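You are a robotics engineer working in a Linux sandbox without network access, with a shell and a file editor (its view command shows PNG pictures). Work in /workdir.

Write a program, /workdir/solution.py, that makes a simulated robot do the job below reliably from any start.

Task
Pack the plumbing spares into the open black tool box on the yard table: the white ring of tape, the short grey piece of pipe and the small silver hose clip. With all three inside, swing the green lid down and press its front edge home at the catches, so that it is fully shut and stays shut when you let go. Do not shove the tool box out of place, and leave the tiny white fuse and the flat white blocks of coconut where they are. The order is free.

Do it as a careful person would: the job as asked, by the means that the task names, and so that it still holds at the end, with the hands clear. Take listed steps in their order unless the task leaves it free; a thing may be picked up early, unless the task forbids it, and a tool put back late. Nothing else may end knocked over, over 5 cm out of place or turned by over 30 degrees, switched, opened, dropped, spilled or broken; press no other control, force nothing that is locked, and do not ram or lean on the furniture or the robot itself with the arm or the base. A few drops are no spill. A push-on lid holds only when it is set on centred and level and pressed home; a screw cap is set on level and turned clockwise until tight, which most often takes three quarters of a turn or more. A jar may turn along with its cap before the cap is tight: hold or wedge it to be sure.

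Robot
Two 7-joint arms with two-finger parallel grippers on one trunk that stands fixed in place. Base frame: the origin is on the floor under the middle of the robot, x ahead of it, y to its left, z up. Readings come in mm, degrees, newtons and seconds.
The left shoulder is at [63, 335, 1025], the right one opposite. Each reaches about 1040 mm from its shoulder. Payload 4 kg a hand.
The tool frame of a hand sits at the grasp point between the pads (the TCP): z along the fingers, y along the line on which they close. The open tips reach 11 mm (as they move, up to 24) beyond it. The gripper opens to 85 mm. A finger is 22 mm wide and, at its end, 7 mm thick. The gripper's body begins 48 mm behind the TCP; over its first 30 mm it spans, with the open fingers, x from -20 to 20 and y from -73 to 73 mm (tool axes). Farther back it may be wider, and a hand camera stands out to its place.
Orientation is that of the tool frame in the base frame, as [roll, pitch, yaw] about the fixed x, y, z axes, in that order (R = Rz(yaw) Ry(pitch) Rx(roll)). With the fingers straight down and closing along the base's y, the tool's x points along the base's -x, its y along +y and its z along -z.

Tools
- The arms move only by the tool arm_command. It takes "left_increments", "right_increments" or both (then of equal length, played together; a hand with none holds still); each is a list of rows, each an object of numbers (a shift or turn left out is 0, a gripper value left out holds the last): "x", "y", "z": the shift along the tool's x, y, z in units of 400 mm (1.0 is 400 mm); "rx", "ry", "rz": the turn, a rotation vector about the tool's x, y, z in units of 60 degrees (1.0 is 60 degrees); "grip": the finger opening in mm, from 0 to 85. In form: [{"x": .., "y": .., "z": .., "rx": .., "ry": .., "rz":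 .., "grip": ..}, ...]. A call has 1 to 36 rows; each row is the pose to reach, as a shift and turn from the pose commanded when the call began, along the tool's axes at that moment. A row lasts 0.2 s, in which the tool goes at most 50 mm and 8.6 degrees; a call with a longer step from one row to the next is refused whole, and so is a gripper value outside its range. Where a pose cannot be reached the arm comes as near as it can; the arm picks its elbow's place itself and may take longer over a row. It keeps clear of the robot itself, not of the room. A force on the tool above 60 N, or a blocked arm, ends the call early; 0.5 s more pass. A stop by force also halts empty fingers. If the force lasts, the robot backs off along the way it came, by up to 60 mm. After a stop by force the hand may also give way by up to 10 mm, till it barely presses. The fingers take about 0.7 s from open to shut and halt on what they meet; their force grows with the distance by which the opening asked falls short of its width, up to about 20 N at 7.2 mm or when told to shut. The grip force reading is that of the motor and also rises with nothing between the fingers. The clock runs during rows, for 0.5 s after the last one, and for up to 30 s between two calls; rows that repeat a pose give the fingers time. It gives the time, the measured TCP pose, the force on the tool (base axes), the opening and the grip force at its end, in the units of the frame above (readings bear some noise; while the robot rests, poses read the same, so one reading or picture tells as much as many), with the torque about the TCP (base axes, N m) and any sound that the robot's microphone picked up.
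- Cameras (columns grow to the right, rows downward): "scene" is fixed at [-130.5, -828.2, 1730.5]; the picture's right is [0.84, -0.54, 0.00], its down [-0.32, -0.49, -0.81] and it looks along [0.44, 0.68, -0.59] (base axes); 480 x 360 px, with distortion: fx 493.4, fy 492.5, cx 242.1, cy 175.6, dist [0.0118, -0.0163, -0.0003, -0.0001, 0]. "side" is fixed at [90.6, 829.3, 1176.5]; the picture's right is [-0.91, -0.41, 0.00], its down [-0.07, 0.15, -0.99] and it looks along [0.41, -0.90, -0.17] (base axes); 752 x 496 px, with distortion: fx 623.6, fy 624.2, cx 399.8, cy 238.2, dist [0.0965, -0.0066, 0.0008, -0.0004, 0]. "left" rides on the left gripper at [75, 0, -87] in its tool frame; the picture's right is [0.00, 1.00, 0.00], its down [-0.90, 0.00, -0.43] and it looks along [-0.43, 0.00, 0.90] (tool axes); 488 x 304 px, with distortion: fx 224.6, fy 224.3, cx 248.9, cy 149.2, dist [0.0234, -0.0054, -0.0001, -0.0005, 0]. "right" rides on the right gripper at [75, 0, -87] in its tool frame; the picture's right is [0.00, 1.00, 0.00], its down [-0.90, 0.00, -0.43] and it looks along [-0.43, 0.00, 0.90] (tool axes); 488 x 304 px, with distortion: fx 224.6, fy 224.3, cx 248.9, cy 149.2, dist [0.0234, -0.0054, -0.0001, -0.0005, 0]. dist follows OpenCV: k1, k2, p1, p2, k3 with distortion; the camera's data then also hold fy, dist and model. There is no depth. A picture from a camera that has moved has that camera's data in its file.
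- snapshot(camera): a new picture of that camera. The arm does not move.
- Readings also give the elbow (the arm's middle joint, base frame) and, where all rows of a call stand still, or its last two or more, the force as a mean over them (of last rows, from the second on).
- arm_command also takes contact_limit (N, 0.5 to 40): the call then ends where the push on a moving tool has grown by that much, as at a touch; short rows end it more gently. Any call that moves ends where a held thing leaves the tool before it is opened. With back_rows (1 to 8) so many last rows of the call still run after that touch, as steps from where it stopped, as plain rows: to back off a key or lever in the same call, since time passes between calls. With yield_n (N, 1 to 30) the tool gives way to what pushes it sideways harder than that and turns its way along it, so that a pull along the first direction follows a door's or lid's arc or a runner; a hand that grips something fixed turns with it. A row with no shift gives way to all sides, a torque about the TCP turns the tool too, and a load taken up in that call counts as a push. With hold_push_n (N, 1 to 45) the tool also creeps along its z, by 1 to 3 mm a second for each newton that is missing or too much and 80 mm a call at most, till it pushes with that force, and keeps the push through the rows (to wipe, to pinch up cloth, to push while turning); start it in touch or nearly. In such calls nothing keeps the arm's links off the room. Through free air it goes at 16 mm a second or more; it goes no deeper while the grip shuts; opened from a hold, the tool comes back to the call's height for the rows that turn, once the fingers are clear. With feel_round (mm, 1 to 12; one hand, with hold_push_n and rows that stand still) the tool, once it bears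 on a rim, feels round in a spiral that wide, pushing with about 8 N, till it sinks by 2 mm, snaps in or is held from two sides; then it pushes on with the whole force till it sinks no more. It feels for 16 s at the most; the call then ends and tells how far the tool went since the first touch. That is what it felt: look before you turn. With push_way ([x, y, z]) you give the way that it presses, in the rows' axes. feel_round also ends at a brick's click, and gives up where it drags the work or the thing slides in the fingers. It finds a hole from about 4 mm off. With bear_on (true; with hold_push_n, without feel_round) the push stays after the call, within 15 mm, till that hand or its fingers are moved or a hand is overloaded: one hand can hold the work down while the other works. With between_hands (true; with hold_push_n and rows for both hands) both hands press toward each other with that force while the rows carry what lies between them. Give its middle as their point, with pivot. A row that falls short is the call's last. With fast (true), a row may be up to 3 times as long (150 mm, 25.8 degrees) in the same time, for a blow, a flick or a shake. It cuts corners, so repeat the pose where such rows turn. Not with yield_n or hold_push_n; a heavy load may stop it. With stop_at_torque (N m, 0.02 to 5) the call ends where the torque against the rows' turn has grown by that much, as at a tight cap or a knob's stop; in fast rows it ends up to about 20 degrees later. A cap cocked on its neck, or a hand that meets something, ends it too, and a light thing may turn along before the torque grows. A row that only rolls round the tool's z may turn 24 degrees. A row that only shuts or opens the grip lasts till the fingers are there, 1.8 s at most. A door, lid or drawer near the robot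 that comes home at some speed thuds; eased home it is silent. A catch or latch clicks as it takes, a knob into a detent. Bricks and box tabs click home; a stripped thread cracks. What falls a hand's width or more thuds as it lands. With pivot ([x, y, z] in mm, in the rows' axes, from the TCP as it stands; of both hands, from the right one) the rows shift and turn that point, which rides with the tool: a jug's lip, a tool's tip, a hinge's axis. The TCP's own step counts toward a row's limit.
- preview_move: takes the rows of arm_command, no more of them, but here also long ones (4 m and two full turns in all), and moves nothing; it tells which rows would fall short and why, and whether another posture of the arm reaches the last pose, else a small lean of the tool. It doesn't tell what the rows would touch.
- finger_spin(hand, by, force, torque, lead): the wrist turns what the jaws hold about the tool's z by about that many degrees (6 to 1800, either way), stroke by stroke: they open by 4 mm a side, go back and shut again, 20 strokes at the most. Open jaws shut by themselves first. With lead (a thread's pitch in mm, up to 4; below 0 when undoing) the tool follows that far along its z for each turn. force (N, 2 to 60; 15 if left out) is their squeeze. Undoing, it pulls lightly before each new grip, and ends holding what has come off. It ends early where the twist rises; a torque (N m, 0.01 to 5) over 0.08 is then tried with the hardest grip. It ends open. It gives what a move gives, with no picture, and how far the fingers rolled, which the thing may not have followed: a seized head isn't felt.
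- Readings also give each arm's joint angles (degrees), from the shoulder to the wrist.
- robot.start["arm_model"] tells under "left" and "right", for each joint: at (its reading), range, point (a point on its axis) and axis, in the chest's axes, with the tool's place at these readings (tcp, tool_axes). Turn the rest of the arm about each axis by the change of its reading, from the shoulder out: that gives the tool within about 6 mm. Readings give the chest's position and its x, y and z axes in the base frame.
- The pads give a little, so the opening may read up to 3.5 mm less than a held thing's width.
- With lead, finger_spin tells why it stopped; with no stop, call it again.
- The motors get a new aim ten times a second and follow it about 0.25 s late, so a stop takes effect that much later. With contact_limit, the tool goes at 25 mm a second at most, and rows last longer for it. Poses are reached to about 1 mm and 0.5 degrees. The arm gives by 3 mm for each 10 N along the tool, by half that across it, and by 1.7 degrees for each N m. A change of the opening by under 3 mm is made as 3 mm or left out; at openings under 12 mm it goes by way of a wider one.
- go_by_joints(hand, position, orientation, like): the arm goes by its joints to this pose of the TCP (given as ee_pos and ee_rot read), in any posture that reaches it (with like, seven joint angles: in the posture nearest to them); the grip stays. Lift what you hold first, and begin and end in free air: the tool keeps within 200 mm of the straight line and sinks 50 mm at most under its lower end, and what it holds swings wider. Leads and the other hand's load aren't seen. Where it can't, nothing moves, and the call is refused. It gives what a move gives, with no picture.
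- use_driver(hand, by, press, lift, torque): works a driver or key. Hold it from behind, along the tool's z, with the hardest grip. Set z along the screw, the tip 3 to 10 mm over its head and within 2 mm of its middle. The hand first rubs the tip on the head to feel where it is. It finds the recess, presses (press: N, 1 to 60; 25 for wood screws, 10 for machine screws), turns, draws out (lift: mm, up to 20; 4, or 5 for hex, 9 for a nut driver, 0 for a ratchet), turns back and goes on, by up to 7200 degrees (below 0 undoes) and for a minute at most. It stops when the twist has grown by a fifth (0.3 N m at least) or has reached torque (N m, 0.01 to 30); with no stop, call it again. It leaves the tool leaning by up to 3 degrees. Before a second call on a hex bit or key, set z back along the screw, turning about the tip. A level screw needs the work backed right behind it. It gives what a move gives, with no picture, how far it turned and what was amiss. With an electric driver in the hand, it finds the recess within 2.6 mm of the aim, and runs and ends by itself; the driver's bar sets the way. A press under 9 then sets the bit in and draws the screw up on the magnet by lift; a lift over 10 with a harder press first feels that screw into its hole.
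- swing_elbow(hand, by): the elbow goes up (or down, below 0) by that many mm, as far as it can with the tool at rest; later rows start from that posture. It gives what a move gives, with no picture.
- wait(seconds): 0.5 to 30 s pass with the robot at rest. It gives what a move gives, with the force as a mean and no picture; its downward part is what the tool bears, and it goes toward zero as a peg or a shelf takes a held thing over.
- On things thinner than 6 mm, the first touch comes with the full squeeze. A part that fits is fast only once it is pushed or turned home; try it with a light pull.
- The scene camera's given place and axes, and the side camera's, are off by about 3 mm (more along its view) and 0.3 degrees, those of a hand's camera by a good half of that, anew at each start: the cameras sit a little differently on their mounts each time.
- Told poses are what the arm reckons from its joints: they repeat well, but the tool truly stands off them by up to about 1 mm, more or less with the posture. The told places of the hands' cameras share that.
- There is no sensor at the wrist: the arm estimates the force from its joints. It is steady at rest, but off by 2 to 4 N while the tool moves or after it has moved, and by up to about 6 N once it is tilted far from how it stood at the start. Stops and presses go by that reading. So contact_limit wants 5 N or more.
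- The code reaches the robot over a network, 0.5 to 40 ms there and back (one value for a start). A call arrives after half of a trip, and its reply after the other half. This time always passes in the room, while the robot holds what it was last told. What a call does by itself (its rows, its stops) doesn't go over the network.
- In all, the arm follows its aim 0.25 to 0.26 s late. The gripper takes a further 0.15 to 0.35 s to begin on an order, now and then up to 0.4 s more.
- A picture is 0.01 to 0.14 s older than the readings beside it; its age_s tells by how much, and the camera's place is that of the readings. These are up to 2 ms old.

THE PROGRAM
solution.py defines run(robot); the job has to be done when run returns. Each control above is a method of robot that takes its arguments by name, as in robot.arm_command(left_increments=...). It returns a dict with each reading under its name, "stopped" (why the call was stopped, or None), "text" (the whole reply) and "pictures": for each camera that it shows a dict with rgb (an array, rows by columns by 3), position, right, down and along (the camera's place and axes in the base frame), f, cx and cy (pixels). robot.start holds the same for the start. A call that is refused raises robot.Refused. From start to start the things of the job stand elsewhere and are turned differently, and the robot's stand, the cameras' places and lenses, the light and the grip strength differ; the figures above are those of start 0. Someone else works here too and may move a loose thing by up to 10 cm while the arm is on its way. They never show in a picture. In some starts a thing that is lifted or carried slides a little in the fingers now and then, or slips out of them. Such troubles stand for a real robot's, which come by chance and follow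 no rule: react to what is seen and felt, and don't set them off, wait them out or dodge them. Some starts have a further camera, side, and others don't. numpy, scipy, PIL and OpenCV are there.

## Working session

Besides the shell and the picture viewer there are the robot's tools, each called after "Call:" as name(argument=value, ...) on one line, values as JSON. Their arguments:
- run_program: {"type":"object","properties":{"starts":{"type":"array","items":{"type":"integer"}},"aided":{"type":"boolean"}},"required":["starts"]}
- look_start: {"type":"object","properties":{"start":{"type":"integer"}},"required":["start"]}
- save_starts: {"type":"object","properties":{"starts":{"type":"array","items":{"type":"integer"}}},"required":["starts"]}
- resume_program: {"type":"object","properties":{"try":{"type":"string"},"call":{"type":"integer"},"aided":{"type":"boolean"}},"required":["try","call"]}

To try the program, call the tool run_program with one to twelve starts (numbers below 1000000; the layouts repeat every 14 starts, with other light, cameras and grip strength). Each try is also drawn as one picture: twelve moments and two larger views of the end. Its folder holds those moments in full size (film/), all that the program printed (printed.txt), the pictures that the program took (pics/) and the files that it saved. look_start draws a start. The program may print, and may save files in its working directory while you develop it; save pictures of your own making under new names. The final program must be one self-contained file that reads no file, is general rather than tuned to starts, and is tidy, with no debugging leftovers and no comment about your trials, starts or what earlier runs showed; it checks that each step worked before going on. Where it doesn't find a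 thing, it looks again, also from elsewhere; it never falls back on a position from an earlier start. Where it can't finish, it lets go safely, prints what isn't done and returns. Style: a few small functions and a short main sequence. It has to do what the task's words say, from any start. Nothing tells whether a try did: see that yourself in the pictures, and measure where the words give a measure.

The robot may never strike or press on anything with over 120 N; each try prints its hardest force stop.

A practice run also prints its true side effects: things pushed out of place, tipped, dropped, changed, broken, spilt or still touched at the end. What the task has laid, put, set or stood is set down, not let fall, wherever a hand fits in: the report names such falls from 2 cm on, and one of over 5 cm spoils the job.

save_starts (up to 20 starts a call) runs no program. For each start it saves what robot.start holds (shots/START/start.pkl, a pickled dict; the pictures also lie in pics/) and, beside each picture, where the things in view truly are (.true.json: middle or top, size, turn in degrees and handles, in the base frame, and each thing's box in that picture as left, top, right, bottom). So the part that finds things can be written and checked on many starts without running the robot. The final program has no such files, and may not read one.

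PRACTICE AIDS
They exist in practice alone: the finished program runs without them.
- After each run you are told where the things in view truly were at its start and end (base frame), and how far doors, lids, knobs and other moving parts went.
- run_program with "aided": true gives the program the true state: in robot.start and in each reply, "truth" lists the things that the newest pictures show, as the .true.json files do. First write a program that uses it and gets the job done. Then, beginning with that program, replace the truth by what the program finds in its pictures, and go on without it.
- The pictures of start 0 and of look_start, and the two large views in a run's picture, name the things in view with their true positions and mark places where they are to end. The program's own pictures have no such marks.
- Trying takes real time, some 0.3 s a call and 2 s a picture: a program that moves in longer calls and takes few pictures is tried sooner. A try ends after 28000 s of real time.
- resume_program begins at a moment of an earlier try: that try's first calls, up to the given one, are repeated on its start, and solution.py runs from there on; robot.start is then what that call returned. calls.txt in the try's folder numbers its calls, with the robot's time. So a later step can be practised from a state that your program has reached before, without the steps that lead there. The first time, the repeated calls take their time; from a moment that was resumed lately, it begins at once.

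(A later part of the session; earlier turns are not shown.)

Call:
run_program(starts=[1,10,6,12,7], aided=true)

```text
start 1: the program ran to its end; ended at 152 s after 75 calls; force stops 0; side effects: none; picture: runs/036_start1/film.png
truly, at the start (base frame, mm): tape roll middle [461.0, -158.0, 726.0], turned -93.0 degrees; tool box middle [688.0, 30.0, 781.0], turned -90.0 degrees; pipe socket middle [553.0, -78.0, 735.0], turned -21.0 degrees; hose clip middle [389.0, -46.0, 724.0], turned 21.0 degrees; tool box lid middle [862.0, 30.0, 937.0], turned to 105.0 degrees (shut 0.0, open 105.0); coconut piece middle [418.0, 150.0, 728.0], turned -167.0 degrees; coconut piece middle [418.0, 80.0, 728.0], turned 167.0 degrees
truly, at the end (base frame, mm): tape roll middle [705.0, 17.0, 746.0], turned 35.0 degrees; tool box middle [688.0, 30.0, 781.0], turned -90.0 degrees; pipe socket middle [553.0, -78.0, 735.0], turned -21.0 degrees; hose clip middle [389.0, -46.0, 724.0], turned 21.0 degrees; tool box lid middle [862.0, 30.0, 937.0], turned to 105.0 degrees (shut 0.0, open 105.0); coconut piece middle [498.0, 80.0, 728.0], turned -164.0 degrees; coconut piece middle [498.0, 150.0, 728.0], turned -173.0 degrees; coconut piece middle [418.0, 80.0, 728.0], turned 167.0 degrees; coconut piece middle [418.0, 150.0, 728.0], turned -167.0 degrees
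truly, parts that move: tool box lid turns from 0 (shut) to 105 (open) degrees: 105 at the start, 105 to 105 on the way, 105 at the end
Note clip [460.0, -102.0, 742.0] 4.0 90
Note packed True
cpu 32 s, robot 152 s

start 10: the program ran to its end; ended at 151 s after 76 calls; force stops 0; side effects: none; picture: runs/036_start10/film.png
truly, at the start (base frame, mm): tape roll middle [559.0, 46.0, 726.0], turned -23.0 degrees; tool box middle [720.0, 202.0, 781.0], turned -90.0 degrees; pipe socket middle [499.0, 13.0, 735.0], turned 84.0 degrees; hose clip middle [495.0, -39.0, 724.0], turned -17.0 degrees; tool box lid middle [895.0, 202.0, 937.0], turned to 105.0 degrees (shut 0.0, open 105.0); coconut piece middle [450.0, 252.0, 728.0], turned 167.0 degrees
truly, at the end (base frame, mm): tape roll middle [719.0, 130.0, 730.0], turned 4.0 degrees; tool box middle [720.0, 202.0, 781.0], turned -90.0 degrees; pipe socket middle [499.0, 13.0, 735.0], turned 84.0 degrees; hose clip middle [495.0, -39.0, 724.0], turned -17.0 degrees; tool box lid middle [895.0, 202.0, 937.0], turned to 105.0 degrees (shut 0.0, open 105.0); coconut piece middle [530.0, 252.0, 728.0], turned -164.0 degrees; coconut piece middle [530.0, 322.0, 728.0], turned -173.0 degrees; coconut piece middle [450.0, 252.0, 728.0], turned 167.0 degrees; coconut piece middle [450.0, 322.0, 728.0], turned -167.0 degrees; grating roller middle [655.0, 500.0, 905.0], turned to 0.0 degrees (shut 0.0, open 360.0); coconut bowl middle [638.0, 500.0, 768.0], turned 180.0 degrees
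truly, parts that move: tool box lid turns from 0 (shut) to 105 (open) degrees: 105 at the start, 105 to 105 on the way, 105 at the end; grating roller turns from 0 (shut) to 360 (open) degrees: 0 at the start, 0 to 0 on the way, 0 at the end
Note clip [467.0, 127.0, 742.0] -26.0 90
Note packed True
cpu 36 s, robot 151 s

start 6: the program ran to its end; ended at 180 s after 88 calls; force stops 0; side effects: none; picture: runs/036_start6/film.png
truly, at the start (base frame, mm): tape roll middle [387.0, 59.0, 726.0], turned -70.0 degrees; tool box middle [645.0, 132.0, 781.0], turned -93.0 degrees; pipe socket middle [363.0, 141.0, 735.0], turned 87.0 degrees; hose clip middle [455.0, 90.0, 724.0], turned -151.0 degrees; tool box lid middle [819.0, 122.0, 937.0], turned to 105.0 degrees (shut 0.0, open 105.0); grating roller middle [605.0, 500.0, 905.0], turned to 0.0 degrees (shut 0.0, open 360.0); coconut piece middle [400.0, 210.0, 728.0], turned 167.0 degrees; coconut piece middle [400.0, 280.0, 728.0], turned -167.0 degrees; coconut piece middle [480.0, 210.0, 728.0], turned -164.0 degrees
truly, at the end (base frame, mm): tape roll middle [670.0, 84.0, 730.0], turned -100.0 degrees; tool box middle [645.0, 132.0, 781.0], turned -93.0 degrees; pipe socket middle [363.0, 141.0, 735.0], turned 87.0 degrees; hose clip middle [455.0, 90.0, 724.0], turned -151.0 degrees; tool box lid middle [819.0, 122.0, 937.0], turned to 105.0 degrees (shut 0.0, open 105.0); coconut piece middle [480.0, 210.0, 728.0], turned -164.0 degrees; coconut piece middle [480.0, 280.0, 728.0], turned -173.0 degrees; coconut piece middle [400.0, 210.0, 728.0], turned 167.0 degrees; coconut piece middle [400.0, 280.0, 728.0], turned -167.0 degrees; grating roller middle [605.0, 500.0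, 905.0], turned to 0.0 degrees (shut 0.0, open 360.0)
truly, parts that move: tool box lid turns from 0 (shut) to 105 (open) degrees: 105 at the start, 105 to 105 on the way, 105 at the end; grating roller turns from 0 (shut) to 360 (open) degrees: 0 at the start, 0 to 0 on the way, 0 at the end
Trying again: the tape is no longer under the fingers.
Trying again: the tape is no longer under the fingers.
Trying again: the tape is no longer under the fingers.
Note packed True
cpu 55 s, robot 180 s

start 12: the program crashed; ended at 51 s after 27 calls; force stops 0; side effects: none; picture: runs/036_start12/film.png
truly, at the start (base frame, mm): tape roll middle [357.0, 164.0, 726.0], turned 40.0 degrees; tool box middle [684.0, 143.0, 781.0], turned -90.0 degrees; pipe socket middle [476.0, -3.0, 735.0], turned -156.0 degrees; hose clip middle [468.0, 130.0, 724.0], turned -52.0 degrees; tool box lid middle [859.0, 142.0, 937.0], turned to 105.0 degrees (shut 0.0, open 105.0); grating roller middle [605.0, 500.0, 905.0], turned to 0.0 degrees (shut 0.0, open 360.0); coconut piece middle [400.0, 238.0, 728.0], turned 167.0 degrees; coconut piece middle [400.0, 308.0, 728.0], turned -167.0 degrees
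truly, at the end (base frame, mm): tape roll middle [357.0, 164.0, 726.0], turned 40.0 degrees; tool box middle [684.0, 143.0, 781.0], turned -90.0 degrees; pipe socket middle [476.0, -3.0, 735.0], turned -156.0 degrees; hose clip middle [468.0, 130.0, 724.0], turned -52.0 degrees; tool box lid middle [859.0, 142.0, 937.0], turned to 105.0 degrees (shut 0.0, open 105.0); coconut piece middle [400.0, 238.0, 728.0], turned 167.0 degrees; coconut piece middle [400.0, 308.0, 728.0], turned -167.0 degrees; coconut piece middle [480.0, 238.0, 728.0], turned -164.0 degrees; coconut piece middle [480.0, 308.0, 728.0], turned -173.0 degrees; cartridge fuse middle [370.0, 408.0, 725.0], turned 180.0 degrees; grating roller middle [605.0, 500.0, 905.0], turned to 0.0 degrees (shut 0.0, open 360.0); coconut bowl middle [588.0, 500.0, 768.0], turned 180.0 degrees
truly, parts that move: tool box lid turns from 0 (shut) to 105 (open) degrees: 105 at the start, 105 to 105 on the way, 105 at the end; grating roller turns from 0 (shut) to 360 (open) degrees: 0 at the start, 0 to 0 on the way, 0 at the end
cpu 23 s, robot 51 s
Traceback (most recent call last):
  File "solution.py", line 1202, in run
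    try: _run(R)
         ~~~~^^^
  File "solution.py", line 1224, in _run
    c=attempt(stand_up,d,sc)
  File "solution.py", line 880, in attempt
    return step(*arguments)
  File "solution.py", line 1212, in stand_up
    try: s,v=search(d,sc,TAPE); g=pick_up(d,sc,s,v)
                                  ~~~~~~~^^^^^^^^^^
  File "solution.py", line 1163, in g
    t=time.process_time(); r=f(*a,**k); after(r,time.process_time()-t,*a,**k); return r
                             ~^^^^^^^^
  File "solution.py", line 1163, in g
    t=time.process_time(); r=f(*a,**k); after(r,time.process_time()-t,*a,**k); return r
                             ~^^^^^^^^
  File "solution.py", line 969, in pick_up
    touched = driver.glide([poses[1], poses[0], shift(0, 0, -24) @ poses[0]], stride=2, contact_limit=6)
  File "solution.py", line 781, in glide
    stopped = self.call("arm_command", right_increments=increments, **options)
  File "solution.py", line 1185, in call
    r=_call(self,name,**a)
  File "solution.py", line 735, in call
    self.reply = getattr(self.robot, name)(**arguments)
                 ~~~~~~~~~~~~~~~~~~~~~~~~~^^^^^^^^^^^^^
  File "/workdir/dev/rec.py", line 12, in f
    try: rep=getattr(s._r,name)(**kw)
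             ~~~~~~~~~~~~~~~~~~^^^^^^
Refused: row 1 steps farther than a row can; nothing moved

start 7: the program ran to its end; ended at 251 s after 111 calls; force stops 0; side effects: none; picture: runs/036_start7/film.png
truly, at the start (base frame, mm): tape roll middle [337.0, 88.0, 726.0], turned 85.0 degrees; tool box middle [689.0, 130.0, 781.0], turned 94.0 degrees; pipe socket middle [515.0, 137.0, 735.0], turned 99.0 degrees; hose clip middle [477.0, -96.0, 724.0], turned -165.0 degrees; tool box lid middle [515.0, 119.0, 937.0], turned to 105.0 degrees (shut 0.0, open 105.0); coconut piece middle [400.0, 272.0, 728.0], turned -167.0 degrees; coconut piece middle [400.0, 202.0, 728.0], turned 167.0 degrees
truly, at the end (base frame, mm): tape roll middle [677.0, 83.0, 746.0], turned -58.0 degrees; tool box middle [689.0, 130.0, 781.0], turned 94.0 degrees; pipe socket middle [515.0, 137.0, 735.0], turned 99.0 degrees; hose clip middle [477.0, -96.0, 724.0], turned -165.0 degrees; tool box lid middle [515.0, 119.0, 937.0], turned to 105.0 degrees (shut 0.0, open 105.0); coconut piece middle [480.0, 202.0, 728.0], turned -164.0 degrees; coconut piece middle [480.0, 272.0, 728.0], turned -173.0 degrees; coconut piece middle [404.0, 202.0, 728.0], turned 166.0 degrees; coconut piece middle [400.0, 272.0, 728.0], turned -167.0 degrees; coconut bowl middle [588.0, 450.0, 768.0], turned 180.0 degrees
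truly, parts that move: tool box lid turns from 0 (shut) to 105 (open) degrees: 105 at the start, 105 to 105 on the way, 105 at the end; grater switch turns from 0 (shut) to 50 (open) degrees: -0 at the start, -0 to -0 on the way, -0 at the end
Trying again: the tape is no longer under the fingers.
Trying again: the fingers did not reach the ground beside the tape.
Note clip [464.0, 27.0, 742.0] -107.0 90
Note packed True
cpu 58 s, robot 251 s
```

```bash
cd /workdir; ls; ls runs | tail -20; wc -l src/*.py; cat dev/build.sh; cat runs/036_start12/dev.txt | tail -30
```

```text
dev
pics
runs
shots
solution.py
src
start0
view
033_start14
033_start26
033_start38
034_start1
034_start13
034_start14
034_start26
034_start3
034_start38
034_start6
034_start9
035_start1
035_start10
035_start13
035_start3
036_start1
036_start10
036_start12
036_start6
036_start7
   81 src/1_geometry.py
  126 src/2_models.py
  216 src/3_planning.py
   91 src/4_vision.py
  210 src/5_spares.py
   92 src/6_driver.py
  323 src/7_job.py
 1139 total
#!/bin/bash
cd /workdir; cat src/*.py > dev/main.py
if [ "$1" = dev ]; then cat dev/main.py dev/hook.py > solution.py; fi
if [ "$1" = final ]; then cp dev/main.py solution.py; fi
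search_box 2.32 [-2.1  1.   2.1 -0.6]
[6] refit [ 0.3 -0.8 -2.5 -0.1]
[11] refit [ 1.  -0.3 -2.  -0.2]
[11]   see t 0.91 (353,164) e4 | p 0.78 (473,-4) e3 | h 0.69 (463,132) e3
[16]   see t 0.91 (354,164) e3 | h 0.63 (465,132) e1
    plan cost 10.1 8s n6
   REFUSED go_by_joints it found no way there; nothing moved {'position': [266.0, 191.0, 837.0], 'orientation': [180.0, 43.0, 163.0], 'like': [80.0, 57.0, -19.0, 75.0, 57.0, 79.0, 43.0]}
  [21] 46s arm_c [279.0, 183.3, 846.0] F [1.3, -0.9, 0.9] w 66.4  {'right hand out of reach, approached as far as the arm can': 'row 5 (row 5: the arm would meet the other arm; short by 7.0 mm and 2.0 degrees)'}
[22]   see t 0.77 (356,163) e1
  [23] 48s arm_c [278.1, 183.1, 845.9] F [0.5, -1.1, 0.6] w 66.4  {'right hand out of reach, approached as far as the arm can': 'row 1 (row 1: the arm would meet the other arm; short by 7.0 mm and 2.0 degrees)'}
[24]   low t 0.74 (355,164) e2
  [25] 51s arm_c [285.9, 181.6, 834.6] F [0.2, -0.1, 1.2] w 66.4  {'right hand out of reach, approached as far as the arm can': 'row 9 (row 9: the arm would meet the other arm; short by 5.0 mm and 0.0 degrees)'}
   REFUSED arm_command row 1 steps farther than a row can; nothing moved {}
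cpu 23 s, robot 51 s
```

```bash
cd /workdir; cat src/1_geometry.py src/2_*.py
```

```text
"""Pack the tape, the pipe and the hose clip into the tool box, then shut its lid.

The right arm does the work. The box is found by fitting its shape to the pictures, the
spares by matching their outlines on the table. Every move is planned against a model of
the arm and of what was seen. Units: mm, degrees, newtons; poses are 4 x 4 matrices.
"""
from collections import namedtuple

import cv2
import numpy as np
from scipy.spatial import KDTree
from scipy.spatial.transform import Rotation

X, Y, Z = np.eye(3)
RNG = np.random.default_rng(0)


class Trouble(Exception):
    """A step did not work."""


# ---------------------------------------------------------------- geometry

def vector(*parts):
    return np.stack(np.broadcast_arrays(*parts), -1).astype(float)


def unit(v):
    return v / np.linalg.norm(v, axis=-1, keepdims=True)


def pose(axes, place):
    axes, place = np.asarray(axes), np.asarray(place)
    out = np.zeros(np.broadcast_shapes(axes.shape[:-2], place.shape[:-1]) + (4, 4))
    out[..., :3, :3], out[..., :3, 3], out[..., 3, 3] = axes, place, 1
    return out


def shift(x, y, z):
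    return pose(np.eye(3), vector(x, y, z))


def turn(axis, degrees):
    angle = np.radians(degrees)[..., None, None]
    cross = np.cross(np.eye(3), axis)
    return pose(np.eye(3) + np.sin(angle) * cross + (1 - np.cos(angle)) * (cross @ cross), np.zeros(3))


def carried(frame, points):
    """Points given in a frame, in the axes that the frame itself is given in."""
    return points @ np.swapaxes(frame[..., :3, :3], -1, -2) + frame[..., None, :3, 3]


def block(frame, low, high):
    low, high = np.array(low, float), np.array(high, float)
    return np.linalg.inv(frame @ shift(*(low + high) / 2)).astype(np.float32), np.float32((high - low) / 2)


def distance(blocks, points):
    """Signed distance from each point to the nearest block."""
    flat = np.float32(points.reshape(-1, 3).T)
    nearest = np.full(flat.shape[1], 1e4, np.float32)
    for inverse, half in blocks:
        out = np.abs(inverse[:3, :3] @ flat + inverse[:3, 3:]) - half[:, None]
        inside = np.minimum(out.max(0), 0)
        nearest = np.minimum(nearest, np.sqrt((np.maximum(out, 0) ** 2).sum(0)) + inside)
    return nearest.reshape(points.shape[:-1])


def evolve(cost, samples, spread, rounds, size=160, keep=12):
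    """Improve the best samples by random changes. The cost may correct its samples in place."""
    costs = cost(samples)
    for step in range(rounds):
        best = np.argsort(costs)[:keep]
        young = samples[RNG.choice(best, size)]
        young += RNG.normal(size=young.shape) * spread * RNG.random((size, 1)) * (1 - step / rounds / 1.5)
        costs = np.r_[costs[best], cost(young)]
        samples = np.r_[samples[best], young]
    return samples[np.argmin(costs)], costs.min()


# ---------------------------------------------------------------- the box and the arm

Kind = namedtuple("Kind", "name radius bore height")
TAPE = Kind("tape", 24, 12, 12)
PIPE = Kind("pipe", 14, 10.5, 30)
CLIP = Kind("hose clip", 10.5, 9.5, 10)
SPARES = TAPE, PIPE, CLIP

# The box's frame lies in the middle of its hinge: x toward the catches, z up.
BOX_HEIGHT, BOX_FRONT, BOX_END, BOX_FLOOR = 124, 206, 200, -120
LID_DEPTH, CATCH = 55, 112
LID_OPEN, LID_DOWN = 105, 2  # the lid's angle as it stands open, and as it rests on the catches
BOX_PARTS = [((1, -200, -124), (14, 200, -1)), ((198, -200, -124), (211, 200, -1)),
             ((6, -200, -124), (206, -190, -1)), ((6, 190, -124), (206, 200, -1)),
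             ((6, -200, -124), (206, 200, BOX_FLOOR)), ((206, -140, -30), (217, 140, -1))]
LID_PARTS = [((4, -201, 47), (208, 201, 56)), ((4, -201, 0), (12, 201, 56)), ((200, -201, 0), (208, 201, 56)),
             ((4, -201, 0), (208, -193, 56)), ((4, 193, 0), (208, 201, 56)),
             ((96, -82, 56), (116, 82, 86)), ((206, -135, -14), (216, 135, 26))]
NO_GO = [((-80, -460, 0), (170, 460, 745)), ((10, -380, 0), (110, -280, 1070)),
         ((-80, -40, 0), (30, 40, 2000)), ((-200, -150, 1560), (200, 150, 2000)),
         ((-200, 330, 0), (1200, 900, 2000)), ((-2000, -2000, 0), (2000, -420, 850))]


def lid_frame(box, angle):
    return box @ turn(Y, -np.asarray(angle, float))


def box_blocks(box, *lid_angles):
    lids = [block(lid_frame(box, angle), *part) for angle in lid_angles for part in LID_PARTS]
    return [block(box, *part) for part in BOX_PARTS] + lids


def table_height(box):
    return box[2, 3] - BOX_HEIGHT


def room_blocks(box):
    """What is kept clear of: the robot, all below the table's top, all that is left of the box, and the wall.

    The wall is taken to begin right behind the farthest point of the open box."""
    rim = carried(box, vector([0, 0, 212, 212], [-200, 200] * 2, 0))
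    lid = carried(lid_frame(box, LID_OPEN), vector(208, [-200, 200], LID_DEPTH - 1))
    wall = max(rim[:, 0].max() + 12, lid[:, 0].max())
    left = carried(box, vector(106, [-200, 200], 0))[:, 1].max() + 40
    parts = NO_GO + [((-2000, -2000, 0), (2000, 2000, table_height(box))),
                     ((wall, -2000, 0), (2000, 2000, 3000)), ((440, max(left, 280), 0), (1200, 900, 1050))]
    return [block(np.eye(4), *part) for part in parts]


def tip_reach(opening):
    """How far the fingertips stand beyond the TCP."""
    return 11 + 57 * (np.sqrt(1 - (0.643 - (85 - opening) / 114) ** 2) - 0.766)


def hand_spheres(opening):
    """Rows of x, y, z (tool axes), radius and the gap that each sphere should keep."""
    half, tip = opening / 2, tip_reach(opening)
    side = [(x, half + 3.5, tip - back, 3.5, 5) for x in (-7.5, 7.5) for back in (3.5, 14, 25)]
    side += [(x, half + 10, tip - 42, 11, 7) for x in (-6, 6)]
    side += [(0, 22 + 0.35 * opening, -46, 17, 9), (0, 44 + 0.14 * opening, -66, 19, 10),
             (0, 20, -72, 22, 10), (0, 28, -92, 24, 12), (62, 26, -155, 22, 14)]
    middle = [(0, 0, -112, 40, 14), (0, 0, -150, 41, 14), (0, 0, -185, 40, 16), (0, 0, -220, 39, 18),
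              (0, 0, -260, 40, 18), (-42, 0, -105, 20, 12), (80, 0, -97, 19, 12), (62, 0, -155, 22, 14)]
    return np.r_[side, np.multiply(side, (1, -1, 1, 1, 1)), middle]


class Arm:
    """Kinematics of one arm, for many postures at once."""

    # Spheres round the links: two joints, how far between them, offset along the second's axis, radius.
    LINKS = np.array([(1, 3, 0.4, 0, 50), (1, 3, 0.6, 0, 50), (1, 3, 0.8, 0, 52), (1, 3, 1, 25, 52),
                      (1, 3, 1, -25, 52), (3, 5, 1, 18, 45), (3, 5, 1, -18, 45)]
                     + [(3, 5, share, 0, 48) for share in np.linspace(0.1, 0.9, 9)])

    def __init__(self, start, side):
        model = start["arm_model"][side]
        chest = pose(np.transpose(start["chest axes"]), start["chest position"])
        self.zero = np.array(model["at"])
        self.low, self.high = np.transpose(model["range"])
        self.high[1] = min(self.high[1], 100)  # keeps the elbow up, over the furniture
        self.points = carried(chest, np.array(model["point"]))
        self.axes = unit(np.array(model["axis"]) @ chest[:3, :3].T)
        self.tool = chest @ pose(np.transpose(model["tool_axes"]), model["tcp"])

    def forward(self, joints):
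        """The tool's pose, and a point on and the direction of each joint's axis."""
        frame, points, axes = np.eye(4), [], []
        for i, (point, axis) in enumerate(zip(self.points, self.axes)):
            link = turn(axis, joints[..., i] - self.zero[i])
            link[..., :3, 3] = point - link[..., :3, :3] @ point
            frame = frame @ link
            points.append(frame[..., :3, :3] @ point + frame[..., :3, 3])
            axes.append(frame[..., :3, :3] @ axis)
        return frame @ self.tool, np.stack(points, -2), np.stack(axes, -2)

    def solve(self, joints, goal, steps):
        """Move toward the goal by the least joint motion, as the robot does."""
        for _ in range(steps):
            tool, points, axes = self.forward(joints)
            twist = np.cross(tool[..., :3, :3], goal[..., :3, :3], axis=-2).sum(-1) / 2
            error = np.concatenate([(goal - tool)[..., :3, 3] / 400, twist], -1)
            jac = np.concatenate([np.cross(axes, (tool[..., None, :3, 3] - points) / 400), axes], -1)
            gram = np.swapaxes(jac, -1, -2) @ jac + 1e-4 * np.eye(6)
            step = np.degrees(jac @ np.linalg.solve(gram, error[..., None]))[..., 0]
            step /= np.maximum(1, np.abs(step).max(-1, keepdims=True) / 30)
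            joints = np.clip(joints + step, self.low, self.high)
        return joints

    def follow(self, joints, poses, steps):
        """The postures along rows of poses, beginning near the given ones."""
        track = [self.solve(joints, poses[:, 0], steps)]
        for i in range(1, poses.shape[1]):
            track.append(self.solve(track[-1], poses[:, i], 2))
        return np.stack(track, 1)

    def gaps(self, joints, blocks, hand):
        """The tool's poses, and the gap round each sphere as a share of the gap it should keep."""
        tool, points, axes = self.forward(joints)
        first, second = self.LINKS[:, :2].T.astype(int)
        along, aside = self.LINKS[:, 2:3], self.LINKS[:, 3:4]
        links = points[..., first, :] * (1 - along) + points[..., second, :] * along + axes[..., second, :] * aside
        centres = np.concatenate([carried(tool, hand[:, :3]), links], -2)
        radii, wanted = np.r_[hand[:, 3], self.LINKS[:, 4]], np.r_[hand[:, 4], np.full(len(along), 22)]
        return tool, (distance(blocks, centres) - radii) / wanted
```

```bash
cd /workdir; cat src/3_*.py src/6_*.py
```

```text
# ---------------------------------------------------------------- planning

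Stroke = namedtuple("Stroke", "poses joints cost")
SEED_JOINTS = np.array([(-50, 0, -110, 30, -150, -100, -160), (90, 70, 110, 120, 150, 100, 160)])
FINGERS_DOWN = turn(Y, 180.0)
CAMERA = vector(75, 0, -87)  # in the tool's axes
TIP_GAP = 1.0  # between the fingertips and the table, in a grasp
FORK = 76  # the opening with which the fingers straddle the lid
SWING_ANGLES = np.r_[[LID_OPEN] * 3, np.linspace(LID_OPEN, 3, 18), 3, 3]


def crowding(gaps):
    """A cost that rises as the gaps close, and steeply once they are gone."""
    per_pose = (np.maximum(1 - gaps, 0) ** 2 + 20 * np.maximum(-gaps, 0)).sum(-1)
    return per_pose.max(-1) + per_pose.mean(-1)


def plan_stroke(arm, now, shape, bounds, blocks, hand, entry=-1):
    """Choose a row of tool poses, and postures for it, that are in reach and clear of the blocks.

    shape(*values) gives the poses and a cost of its own for values within the bounds.
    The row is entered at the pose `entry`; postures near `now` are preferred there."""
    low, high = np.transpose(bounds).astype(float)
    count = len(low)

    def judge(samples, steps, part=slice(None)):
        samples[:, :count] = np.clip(samples[:, :count], low, high)
        poses, liking = shape(*samples[:, :count].T[..., None])
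        poses = poses[:, part]
        joints = arm.follow(samples[:, count:], poses, steps)
        samples[:, count:] = joints[:, 0]
        tool, gaps = arm.gaps(joints, blocks, hand)
        miss = np.abs((tool - poses)[..., :3, :] * (100, 100, 100, 1)).max((1, 2, 3))
        slack = np.minimum(joints - arm.low, arm.high - joints).min(1)
        jerk = np.abs(np.diff(joints, axis=1, prepend=joints[:, :1])).max((1, 2))
        cost = (crowding(gaps) + np.ravel(liking) + np.maximum(miss - 1, 0) + (np.maximum(jerk - 14, 0) / 6) ** 2
                + (np.maximum(1 - slack / 14, 0) ** 2).sum(-1) * 4 + np.abs(joints[:, entry] - now).sum(-1) / 350)
        return cost, poses, joints, (gaps.min((1, 2)) > -0.1) & (miss < 3) & (slack.min(-1) > 2)

    best = Stroke(None, None, np.inf)
    for attempt in range(10):
        samples = np.c_[RNG.uniform(low, high, (1500, count)), RNG.uniform(*SEED_JOINTS, (1500, 7))]
        samples[::4, count:] = now
        samples = samples[np.argsort(judge(samples, 16, slice(1))[0])[:300]]
        spread = np.r_[(high - low) / 8, np.full(7, 10)]
        sample, _ = evolve(lambda s: judge(s, 5)[0], samples, spread, 10 + 2 * attempt)
        cost, poses, joints, works = judge(sample[None], 3)
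        if works[0] and cost[0] < best.cost:
            best = Stroke(poses[0], joints[0], cost[0])
        if best.cost < 1.2 + 0.5 * attempt:
            break
    if best.poses is None:
        raise Trouble("the hand does not fit or reach there")
    return best


def plan_transit(arm, start, goal, blocks, hand, risk):
    """Postures to pass on the way between two postures; risk(poses) weighs where the tool goes."""
    blend = np.linspace(0, 1, 9)[1:, None]

    def judge(samples):
        vias = samples.reshape(len(samples), -1, 7)
        vias[:] = np.clip(vias, arm.low + 5, arm.high - 5)
        nodes = np.concatenate([np.tile(start, (len(vias), 1, 1)), vias, np.tile(goal, (len(vias), 1, 1))], 1)
        legs = np.diff(nodes, axis=1)
        tool, gaps = arm.gaps((nodes[:, :-1, None] + legs[:, :, None] * blend).reshape(len(vias), -1, 7), blocks, hand)
        strides = np.linalg.norm(np.diff(tool[..., :3, 3], axis=1), axis=-1)
        length = np.linalg.norm(legs, axis=-1).sum(-1) / 200 + strides.sum(-1) / 1000
        return crowding(gaps) + length + risk(tool) + np.maximum(strides.max(-1) - 40, 0) / 10, nodes, gaps

    line, ways = np.linspace(start, goal, 5)[1:-1], {}
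    for effort in (1, 2, 3, 4):
        size = 250 * effort
        bends = RNG.normal(size=(size, 1, 7)) * [[0.8], [1], [0.8]] + RNG.normal(size=(size, 3, 7)) * 0.4
        samples = (line + bends * np.linspace(0, 35, size)[:, None, None]).reshape(size, -1)
        best, _ = evolve(lambda s: judge(s)[0], samples, 9, 12 * effort, size=100)
        cost, nodes, gaps = judge(best[None])
        if np.all(gaps > np.minimum(0.25, gaps[:, -1:] - 0.05)):
            ways[cost[0]] = nodes[0, 1:]
        if ways and min(ways) < 2 + 1.5 * effort:
            break
    if not ways:
        raise Trouble("there is no clear way there")
    return ways[min(ways)]


def leaning(heading, tilt):
    """Fingers down and closing level, then leant so that they point toward the heading."""
    return turn(Z, heading) @ turn(Y, -tilt) @ FINGERS_DOWN


def lifted(frames, rise, lean, heading):
    """The frames raised by `rise`, along a line that leans back from the heading."""
    back = rise * np.tan(np.radians(lean))
    return shift(-back * np.cos(np.radians(heading)), -back * np.sin(np.radians(heading)), rise) @ frames


def on_tips(frames, opening, spot):
    """The frames placed with the fingertips' low edge over the spot, and down at its height."""
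    edge = np.clip(18 * frames[..., 2, 0], -7.5, 7.5)
    rise = np.abs(frames[..., 2, 0]) * (11 - np.abs(edge)) + np.abs(frames[..., 2, 1]) * (opening / 2 + 7)
    return shift(spot[..., 0], spot[..., 1], spot[..., 2] + rise) @ frames @ shift(edge, 0, -tip_reach(opening))


def shunning(shape, bounds, hand, clutter):
    """The shape with a further cost where the fingers, at its low end, come near the points of clutter."""
    tree, fingers = KDTree(clutter), hand[hand[:, 2] > -30]

    def careful(*values):
        poses, cost = shape(*values)
        gaps = tree.query(carried(poses[:, :3], fingers[:, :3]), distance_upper_bound=50)[0] - fingers[:, 3]
        return poses, cost + 30 * np.tanh(crowding((gaps - 2) / 7) / 15)[:, None]
    return careful, bounds


def screened(blocks, poses, target):
    """A cost for blocks that come near the line of sight from the hand's camera to the target."""
    line = target + (carried(poses, CAMERA[None]) - target) * np.linspace(0.15, 0.95, 17)[:, None]
    return 3 * np.maximum(1 - distance(blocks, line) / 18, 0).sum((1, 2))[:, None]


def look_shape(target, reach, blocks):
    """One pose from which the hand's camera looks down on the target, well clear of the fingers."""
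    sight = unit(vector(-0.22, 0, 1))

    def shape(heading, tilt, spin, away):
        backed_off = pose(np.eye(3), -CAMERA - away[..., None] * sight)
        poses = shift(*target) @ leaning(heading, tilt) @ turn(Z, spin) @ backed_off
        slant = 1 + poses[..., 2, :3] @ sight
        liking = 12 * slant + ((away - reach) / 40) ** 2 + ((spin - heading) / 25) ** 2
        return poses, liking + screened(blocks, poses, target)
    return shape, [(-90, 90), (-10, 55), (-120, 120), (reach - 60, reach + 150)]


def grip_width(spare):
    """A spare is taken across its narrowest: a ring that stands on its edge, by its faces."""
    return min(2 * spare.kind.radius, spare.kind.height if spare.lying else np.inf)


def grasp_shape(spare, blocks, failed):
    """From a grasp of the spare up to a hover over it, turned away from grasps that failed there.

    Unless the spare is round from above, the pads lie along it."""
    long_way = spare.bearing + 90 * (grip_width(spare) < 2 * spare.kind.radius)
    failed = [old for old in failed if np.linalg.norm((old[:3, 3] - spare.spot)[:2]) < 30]

    def shape(heading, tilt, lean, aside):
        spot = spare.spot + vector(aside * np.cos(np.radians(heading)), aside * np.sin(np.radians(heading)), TIP_GAP)
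        grasp = on_tips(leaning(heading, tilt), grip_width(spare), spot)
        poses = lifted(grasp, np.array([0, 12, 25, 45, 70, 95]), tilt + lean, heading)
        askew = np.radians(heading - long_way) * (spare.lying or spare.kind is CLIP)
        liking = ((tilt / 14) ** 2 + (lean / 30) ** 2 + (aside / 2) ** 2
                  + 12 * np.sin(2 * askew) ** 2 + (1 + 9 * spare.lying) * np.sin(askew) ** 2
                  + sum(7 * (grasp[..., :3, 1] @ old[:3, 1]) ** 8 for old in failed))
        return poses, liking + screened(blocks, poses[:, [2, -1]], spare.spot + 10 * Z)
    return shape, [(-180, 180), (-50, 50), (-15, 15), (-5, 5)]


def set_down_shape(box, kind, grasp, risk):
    """From the box's floor up to a hover over its rim, with the spare about as upright as in the grasp."""
    def shape(across, along, heading, tilt, spin, lean):
        axes = leaning(heading, tilt) @ turn(Z, spin)
        spot = carried(box, vector(across, along, BOX_FLOOR + TIP_GAP))
        poses = lifted(on_tips(axes, 2 * kind.radius, spot), np.linspace(0, 175, 8), tilt + lean, heading)
        tipped = np.degrees(np.arccos(np.clip(axes[..., 2, :3] @ grasp[2, :3], -1, 1)))
        way = np.linspace(grasp[:3, 3] + 100 * Z, poses[:, -1, :3, 3], 12, axis=1)
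        return poses, (tipped / 28) ** 2 + (lean / 30) ** 2 + (along / 200) ** 2 + risk(way)[:, None]
    return shape, [(45, 165), (-160, 160), (-120, 120), (0, 50), (-200, 200), (-30, 10)]


def swing_shape(box):
    """The open fingers straddle the lid's right end, ride down with it and draw out from under its rim."""
    side = -np.sign(box[1, 1])
    lid = lid_frame(box, SWING_ANGLES)
    done = 1 - SWING_ANGLES / LID_OPEN
    coming, leaving = np.zeros((2, len(lid)))
    coming[:3], leaving[-2:] = (90, 60, 30), (25, 60)
    body = hand_spheres(FORK)[hand_spheres(FORK)[:, 2] < -60]
    tips = vector([-11, 11] * 2, np.repeat([-1, 1], 2) * (FORK / 2 + 7), tip_reach(FORK))

    def shape(hold_open, hold_shut, slide_end, yaw_open, yaw_shut, pitch_open, pitch_shut, depth, flip):
        yaw, pitch = yaw_open + (yaw_shut - yaw_open) * done, pitch_open + (pitch_shut - pitch_open) * done
        forward = np.linalg.inv(lid[:, :3, :3]) @ box[:3, :3] @ (turn(Z, -yaw) @ turn(X, side * pitch))[..., :3, 1:2]
        forward = -side * forward[..., 0]
        across = unit(Z - forward * forward[..., 2:])
        closing = across * np.sign(flip + 1e-9)[..., None]
        axes = np.stack([np.cross(closing, forward), closing, forward], -1)
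        sine, cosine = forward[..., 2], across[..., 2]
        bite = 17 + (depth - 17) * np.clip((SWING_ANGLES - 10) / 45, 0, 1) - 11 * np.abs(axes[..., 1, 0])
        bite /= np.maximum(-side * forward[..., 1], 0.3)
        ahead = bite + LID_DEPTH / 2 * np.abs(sine) - tip_reach(FORK) - coming
        outer = 5 / cosine + LID_DEPTH / 2 * cosine + (bite + LID_DEPTH * np.abs(sine)) * np.maximum(-sine, 0) / cosine
        hold = hold_open + (hold_shut - hold_open) * np.minimum((LID_OPEN - SWING_ANGLES) / (LID_OPEN - slide_end), 1)
        middle = vector(hold, side * (BOX_END + leaving), LID_DEPTH / 2)
        local = pose(axes, middle + forward * ahead[..., None] + across * (outer - FORK / 2)[..., None])
        under_rim = box[2, 3] + 4 - carried(lid @ local, tips)[..., 2].min(-1)
        play = (FORK - outer - LID_DEPTH / 2 * cosine).min(-1)
        gaps = distance([block(np.eye(4), (0, -201, -10), (216, 201, 60))], carried(local, body[:, :3])) - body[:, 3]
        cost = (crowding(gaps / body[:, 4]) + np.maximum(7 - play, 0) ** 2 / 4
                + (np.maximum(np.abs(sine) - 0.35, 0).max(-1) / 0.06) ** 2)
        liking = ((178 - hold_shut) / 15 + ((178 - hold[:, 3:8].mean(-1, keepdims=True)) / 45) ** 2
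                  + (yaw_shut / 35) ** 2 + ((34 - depth) / 8) ** 2)
        return shift(0, 0, np.maximum(under_rim, 0)) @ lid @ local, cost[:, None] + liking
    return shape, [(85, 178), (130, 178), (20, 90), (-25, 40), (-10, 55), (-15, 30), (10, 22), (22, 34), (-1, 1)]


def press_shape(box, along):
    """From the shut fingers' tips on the lid's front edge up to a hover over it."""
    spot = carried(box, vector(BOX_FRONT - 16, [along], LID_DEPTH + 4))[0]

    def shape(heading, tilt, spin):
        axes = leaning(heading, tilt) @ turn(Z, spin)
        return lifted(on_tips(axes, 0, spot), np.array([0, 20, 45, 70]), 0, heading), (tilt / 35) ** 2
    return shape, [(-60, 120), (0, 65), (-200, 200)]


# ---------------------------------------------------------------- moving

class Driver:
    """Moves the right arm and keeps its newest readings."""

    def __init__(self, robot):
        self.robot, self.reply, self.sounds, self.opening = robot, robot.start, "", 85
        self.arm = Arm(robot.start, "right")

    def call(self, name, **arguments):
        self.reply = getattr(self.robot, name)(**arguments)
        self.sounds += str(self.reply.get("heard", ""))
        return self.reply["stopped"]

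    def picture(self, camera="right"):
        return self.robot.snapshot(camera=camera)["pictures"][camera]

    @property
    def tool(self):
        axes = Rotation.from_euler("xyz", self.reply["right_ee_rot"], degrees=True).as_matrix()
        return pose(axes, self.reply["right_ee_pos"])

    @property
    def joints(self):
        return np.array(self.reply["right_joint angles"], float)

    @property
    def width(self):
        return self.reply["right_gripper_width"]

    @property
    def holding(self):
        return self.opening == 0 and self.width > 4

    def view(self):
        return hand_view(self.picture(), self.width)

    def grip(self, opening):
        if opening != self.opening:
            self.opening = opening
            self.call("arm_command", right_increments=[{"grip": float(opening)}])

    def glide(self, poses, stride=25, **options):
        """Move in straight lines through the poses. Returns why it stopped early, if it did."""
        rows, last = [], self.tool
        for goal in poses:
            twist = Rotation.from_matrix(last[:3, :3].T @ goal[:3, :3]).as_rotvec()
            count = int(max(np.linalg.norm((goal - last)[:3, 3]) / stride, np.degrees(np.linalg.norm(twist)) / 6)) + 1
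            for share in np.arange(1, count + 1) / count:
                axes = last[:3, :3] @ Rotation.from_rotvec(twist * share).as_matrix()
                rows.append(pose(axes, (last + (goal - last) * share)[:3, 3]))
            last = goal
        for first in range(0, len(rows), 36):
            steps = np.linalg.inv(self.tool) @ rows[first:first + 36]
            values = np.c_[steps[:, :3, 3] / 400, Rotation.from_matrix(steps[:, :3, :3]).as_rotvec(degrees=True) / 60]
            increments = [dict(zip(("x", "y", "z", "rx", "ry", "rz"), row)) for row in values.tolist()]
            stopped = self.call("arm_command", right_increments=increments, **options)
            if stopped:
                return stopped
        return None

    def rise_along(self, poses):
        """Back out through those of the poses that are higher than the tool."""
        for _ in range(3):
            self.glide(poses[poses[:, 2, 3] > self.tool[2, 3] + 3])

    def go_to_posture(self, joints):
        tool = self.arm.forward(joints)[0]
        angles = Rotation.from_matrix(tool[:3, :3]).as_euler("xyz", degrees=True)
        try:
            return self.call("go_by_joints", hand="right", position=tool[:3, 3].tolist(),
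                             orientation=angles.tolist(), like=joints.tolist())
        except self.robot.Refused:
            return self.glide(self.arm.forward(np.linspace(self.joints, joints, 7)[1:])[0], stride=40)

    def plan(self, shape_and_bounds, blocks, hand, entry=-1):
        return plan_stroke(self.arm, self.joints, *shape_and_bounds, blocks, hand, entry)

    def travel(self, goal, blocks, hand, risk=lambda poses: 0):
        """Go to a posture by a planned way round the blocks."""
        for node in plan_transit(self.arm, self.joints, goal, blocks, hand, risk):
            start = self.joints
            count = int(np.abs(node - start).max() / 45) + 1
            for share in np.arange(1, count + 1) / count:
                stopped = self.go_to_posture(start + (node - start) * share)
                if stopped:
                    raise Trouble(f"the arm was stopped on its way: {stopped}")

    def park_left_arm(self):
        self.call("go_by_joints", hand="left", position=[330, 480, 1230], orientation=[180, 0, 180],
                  like=self.reply["left_joint angles"])
```

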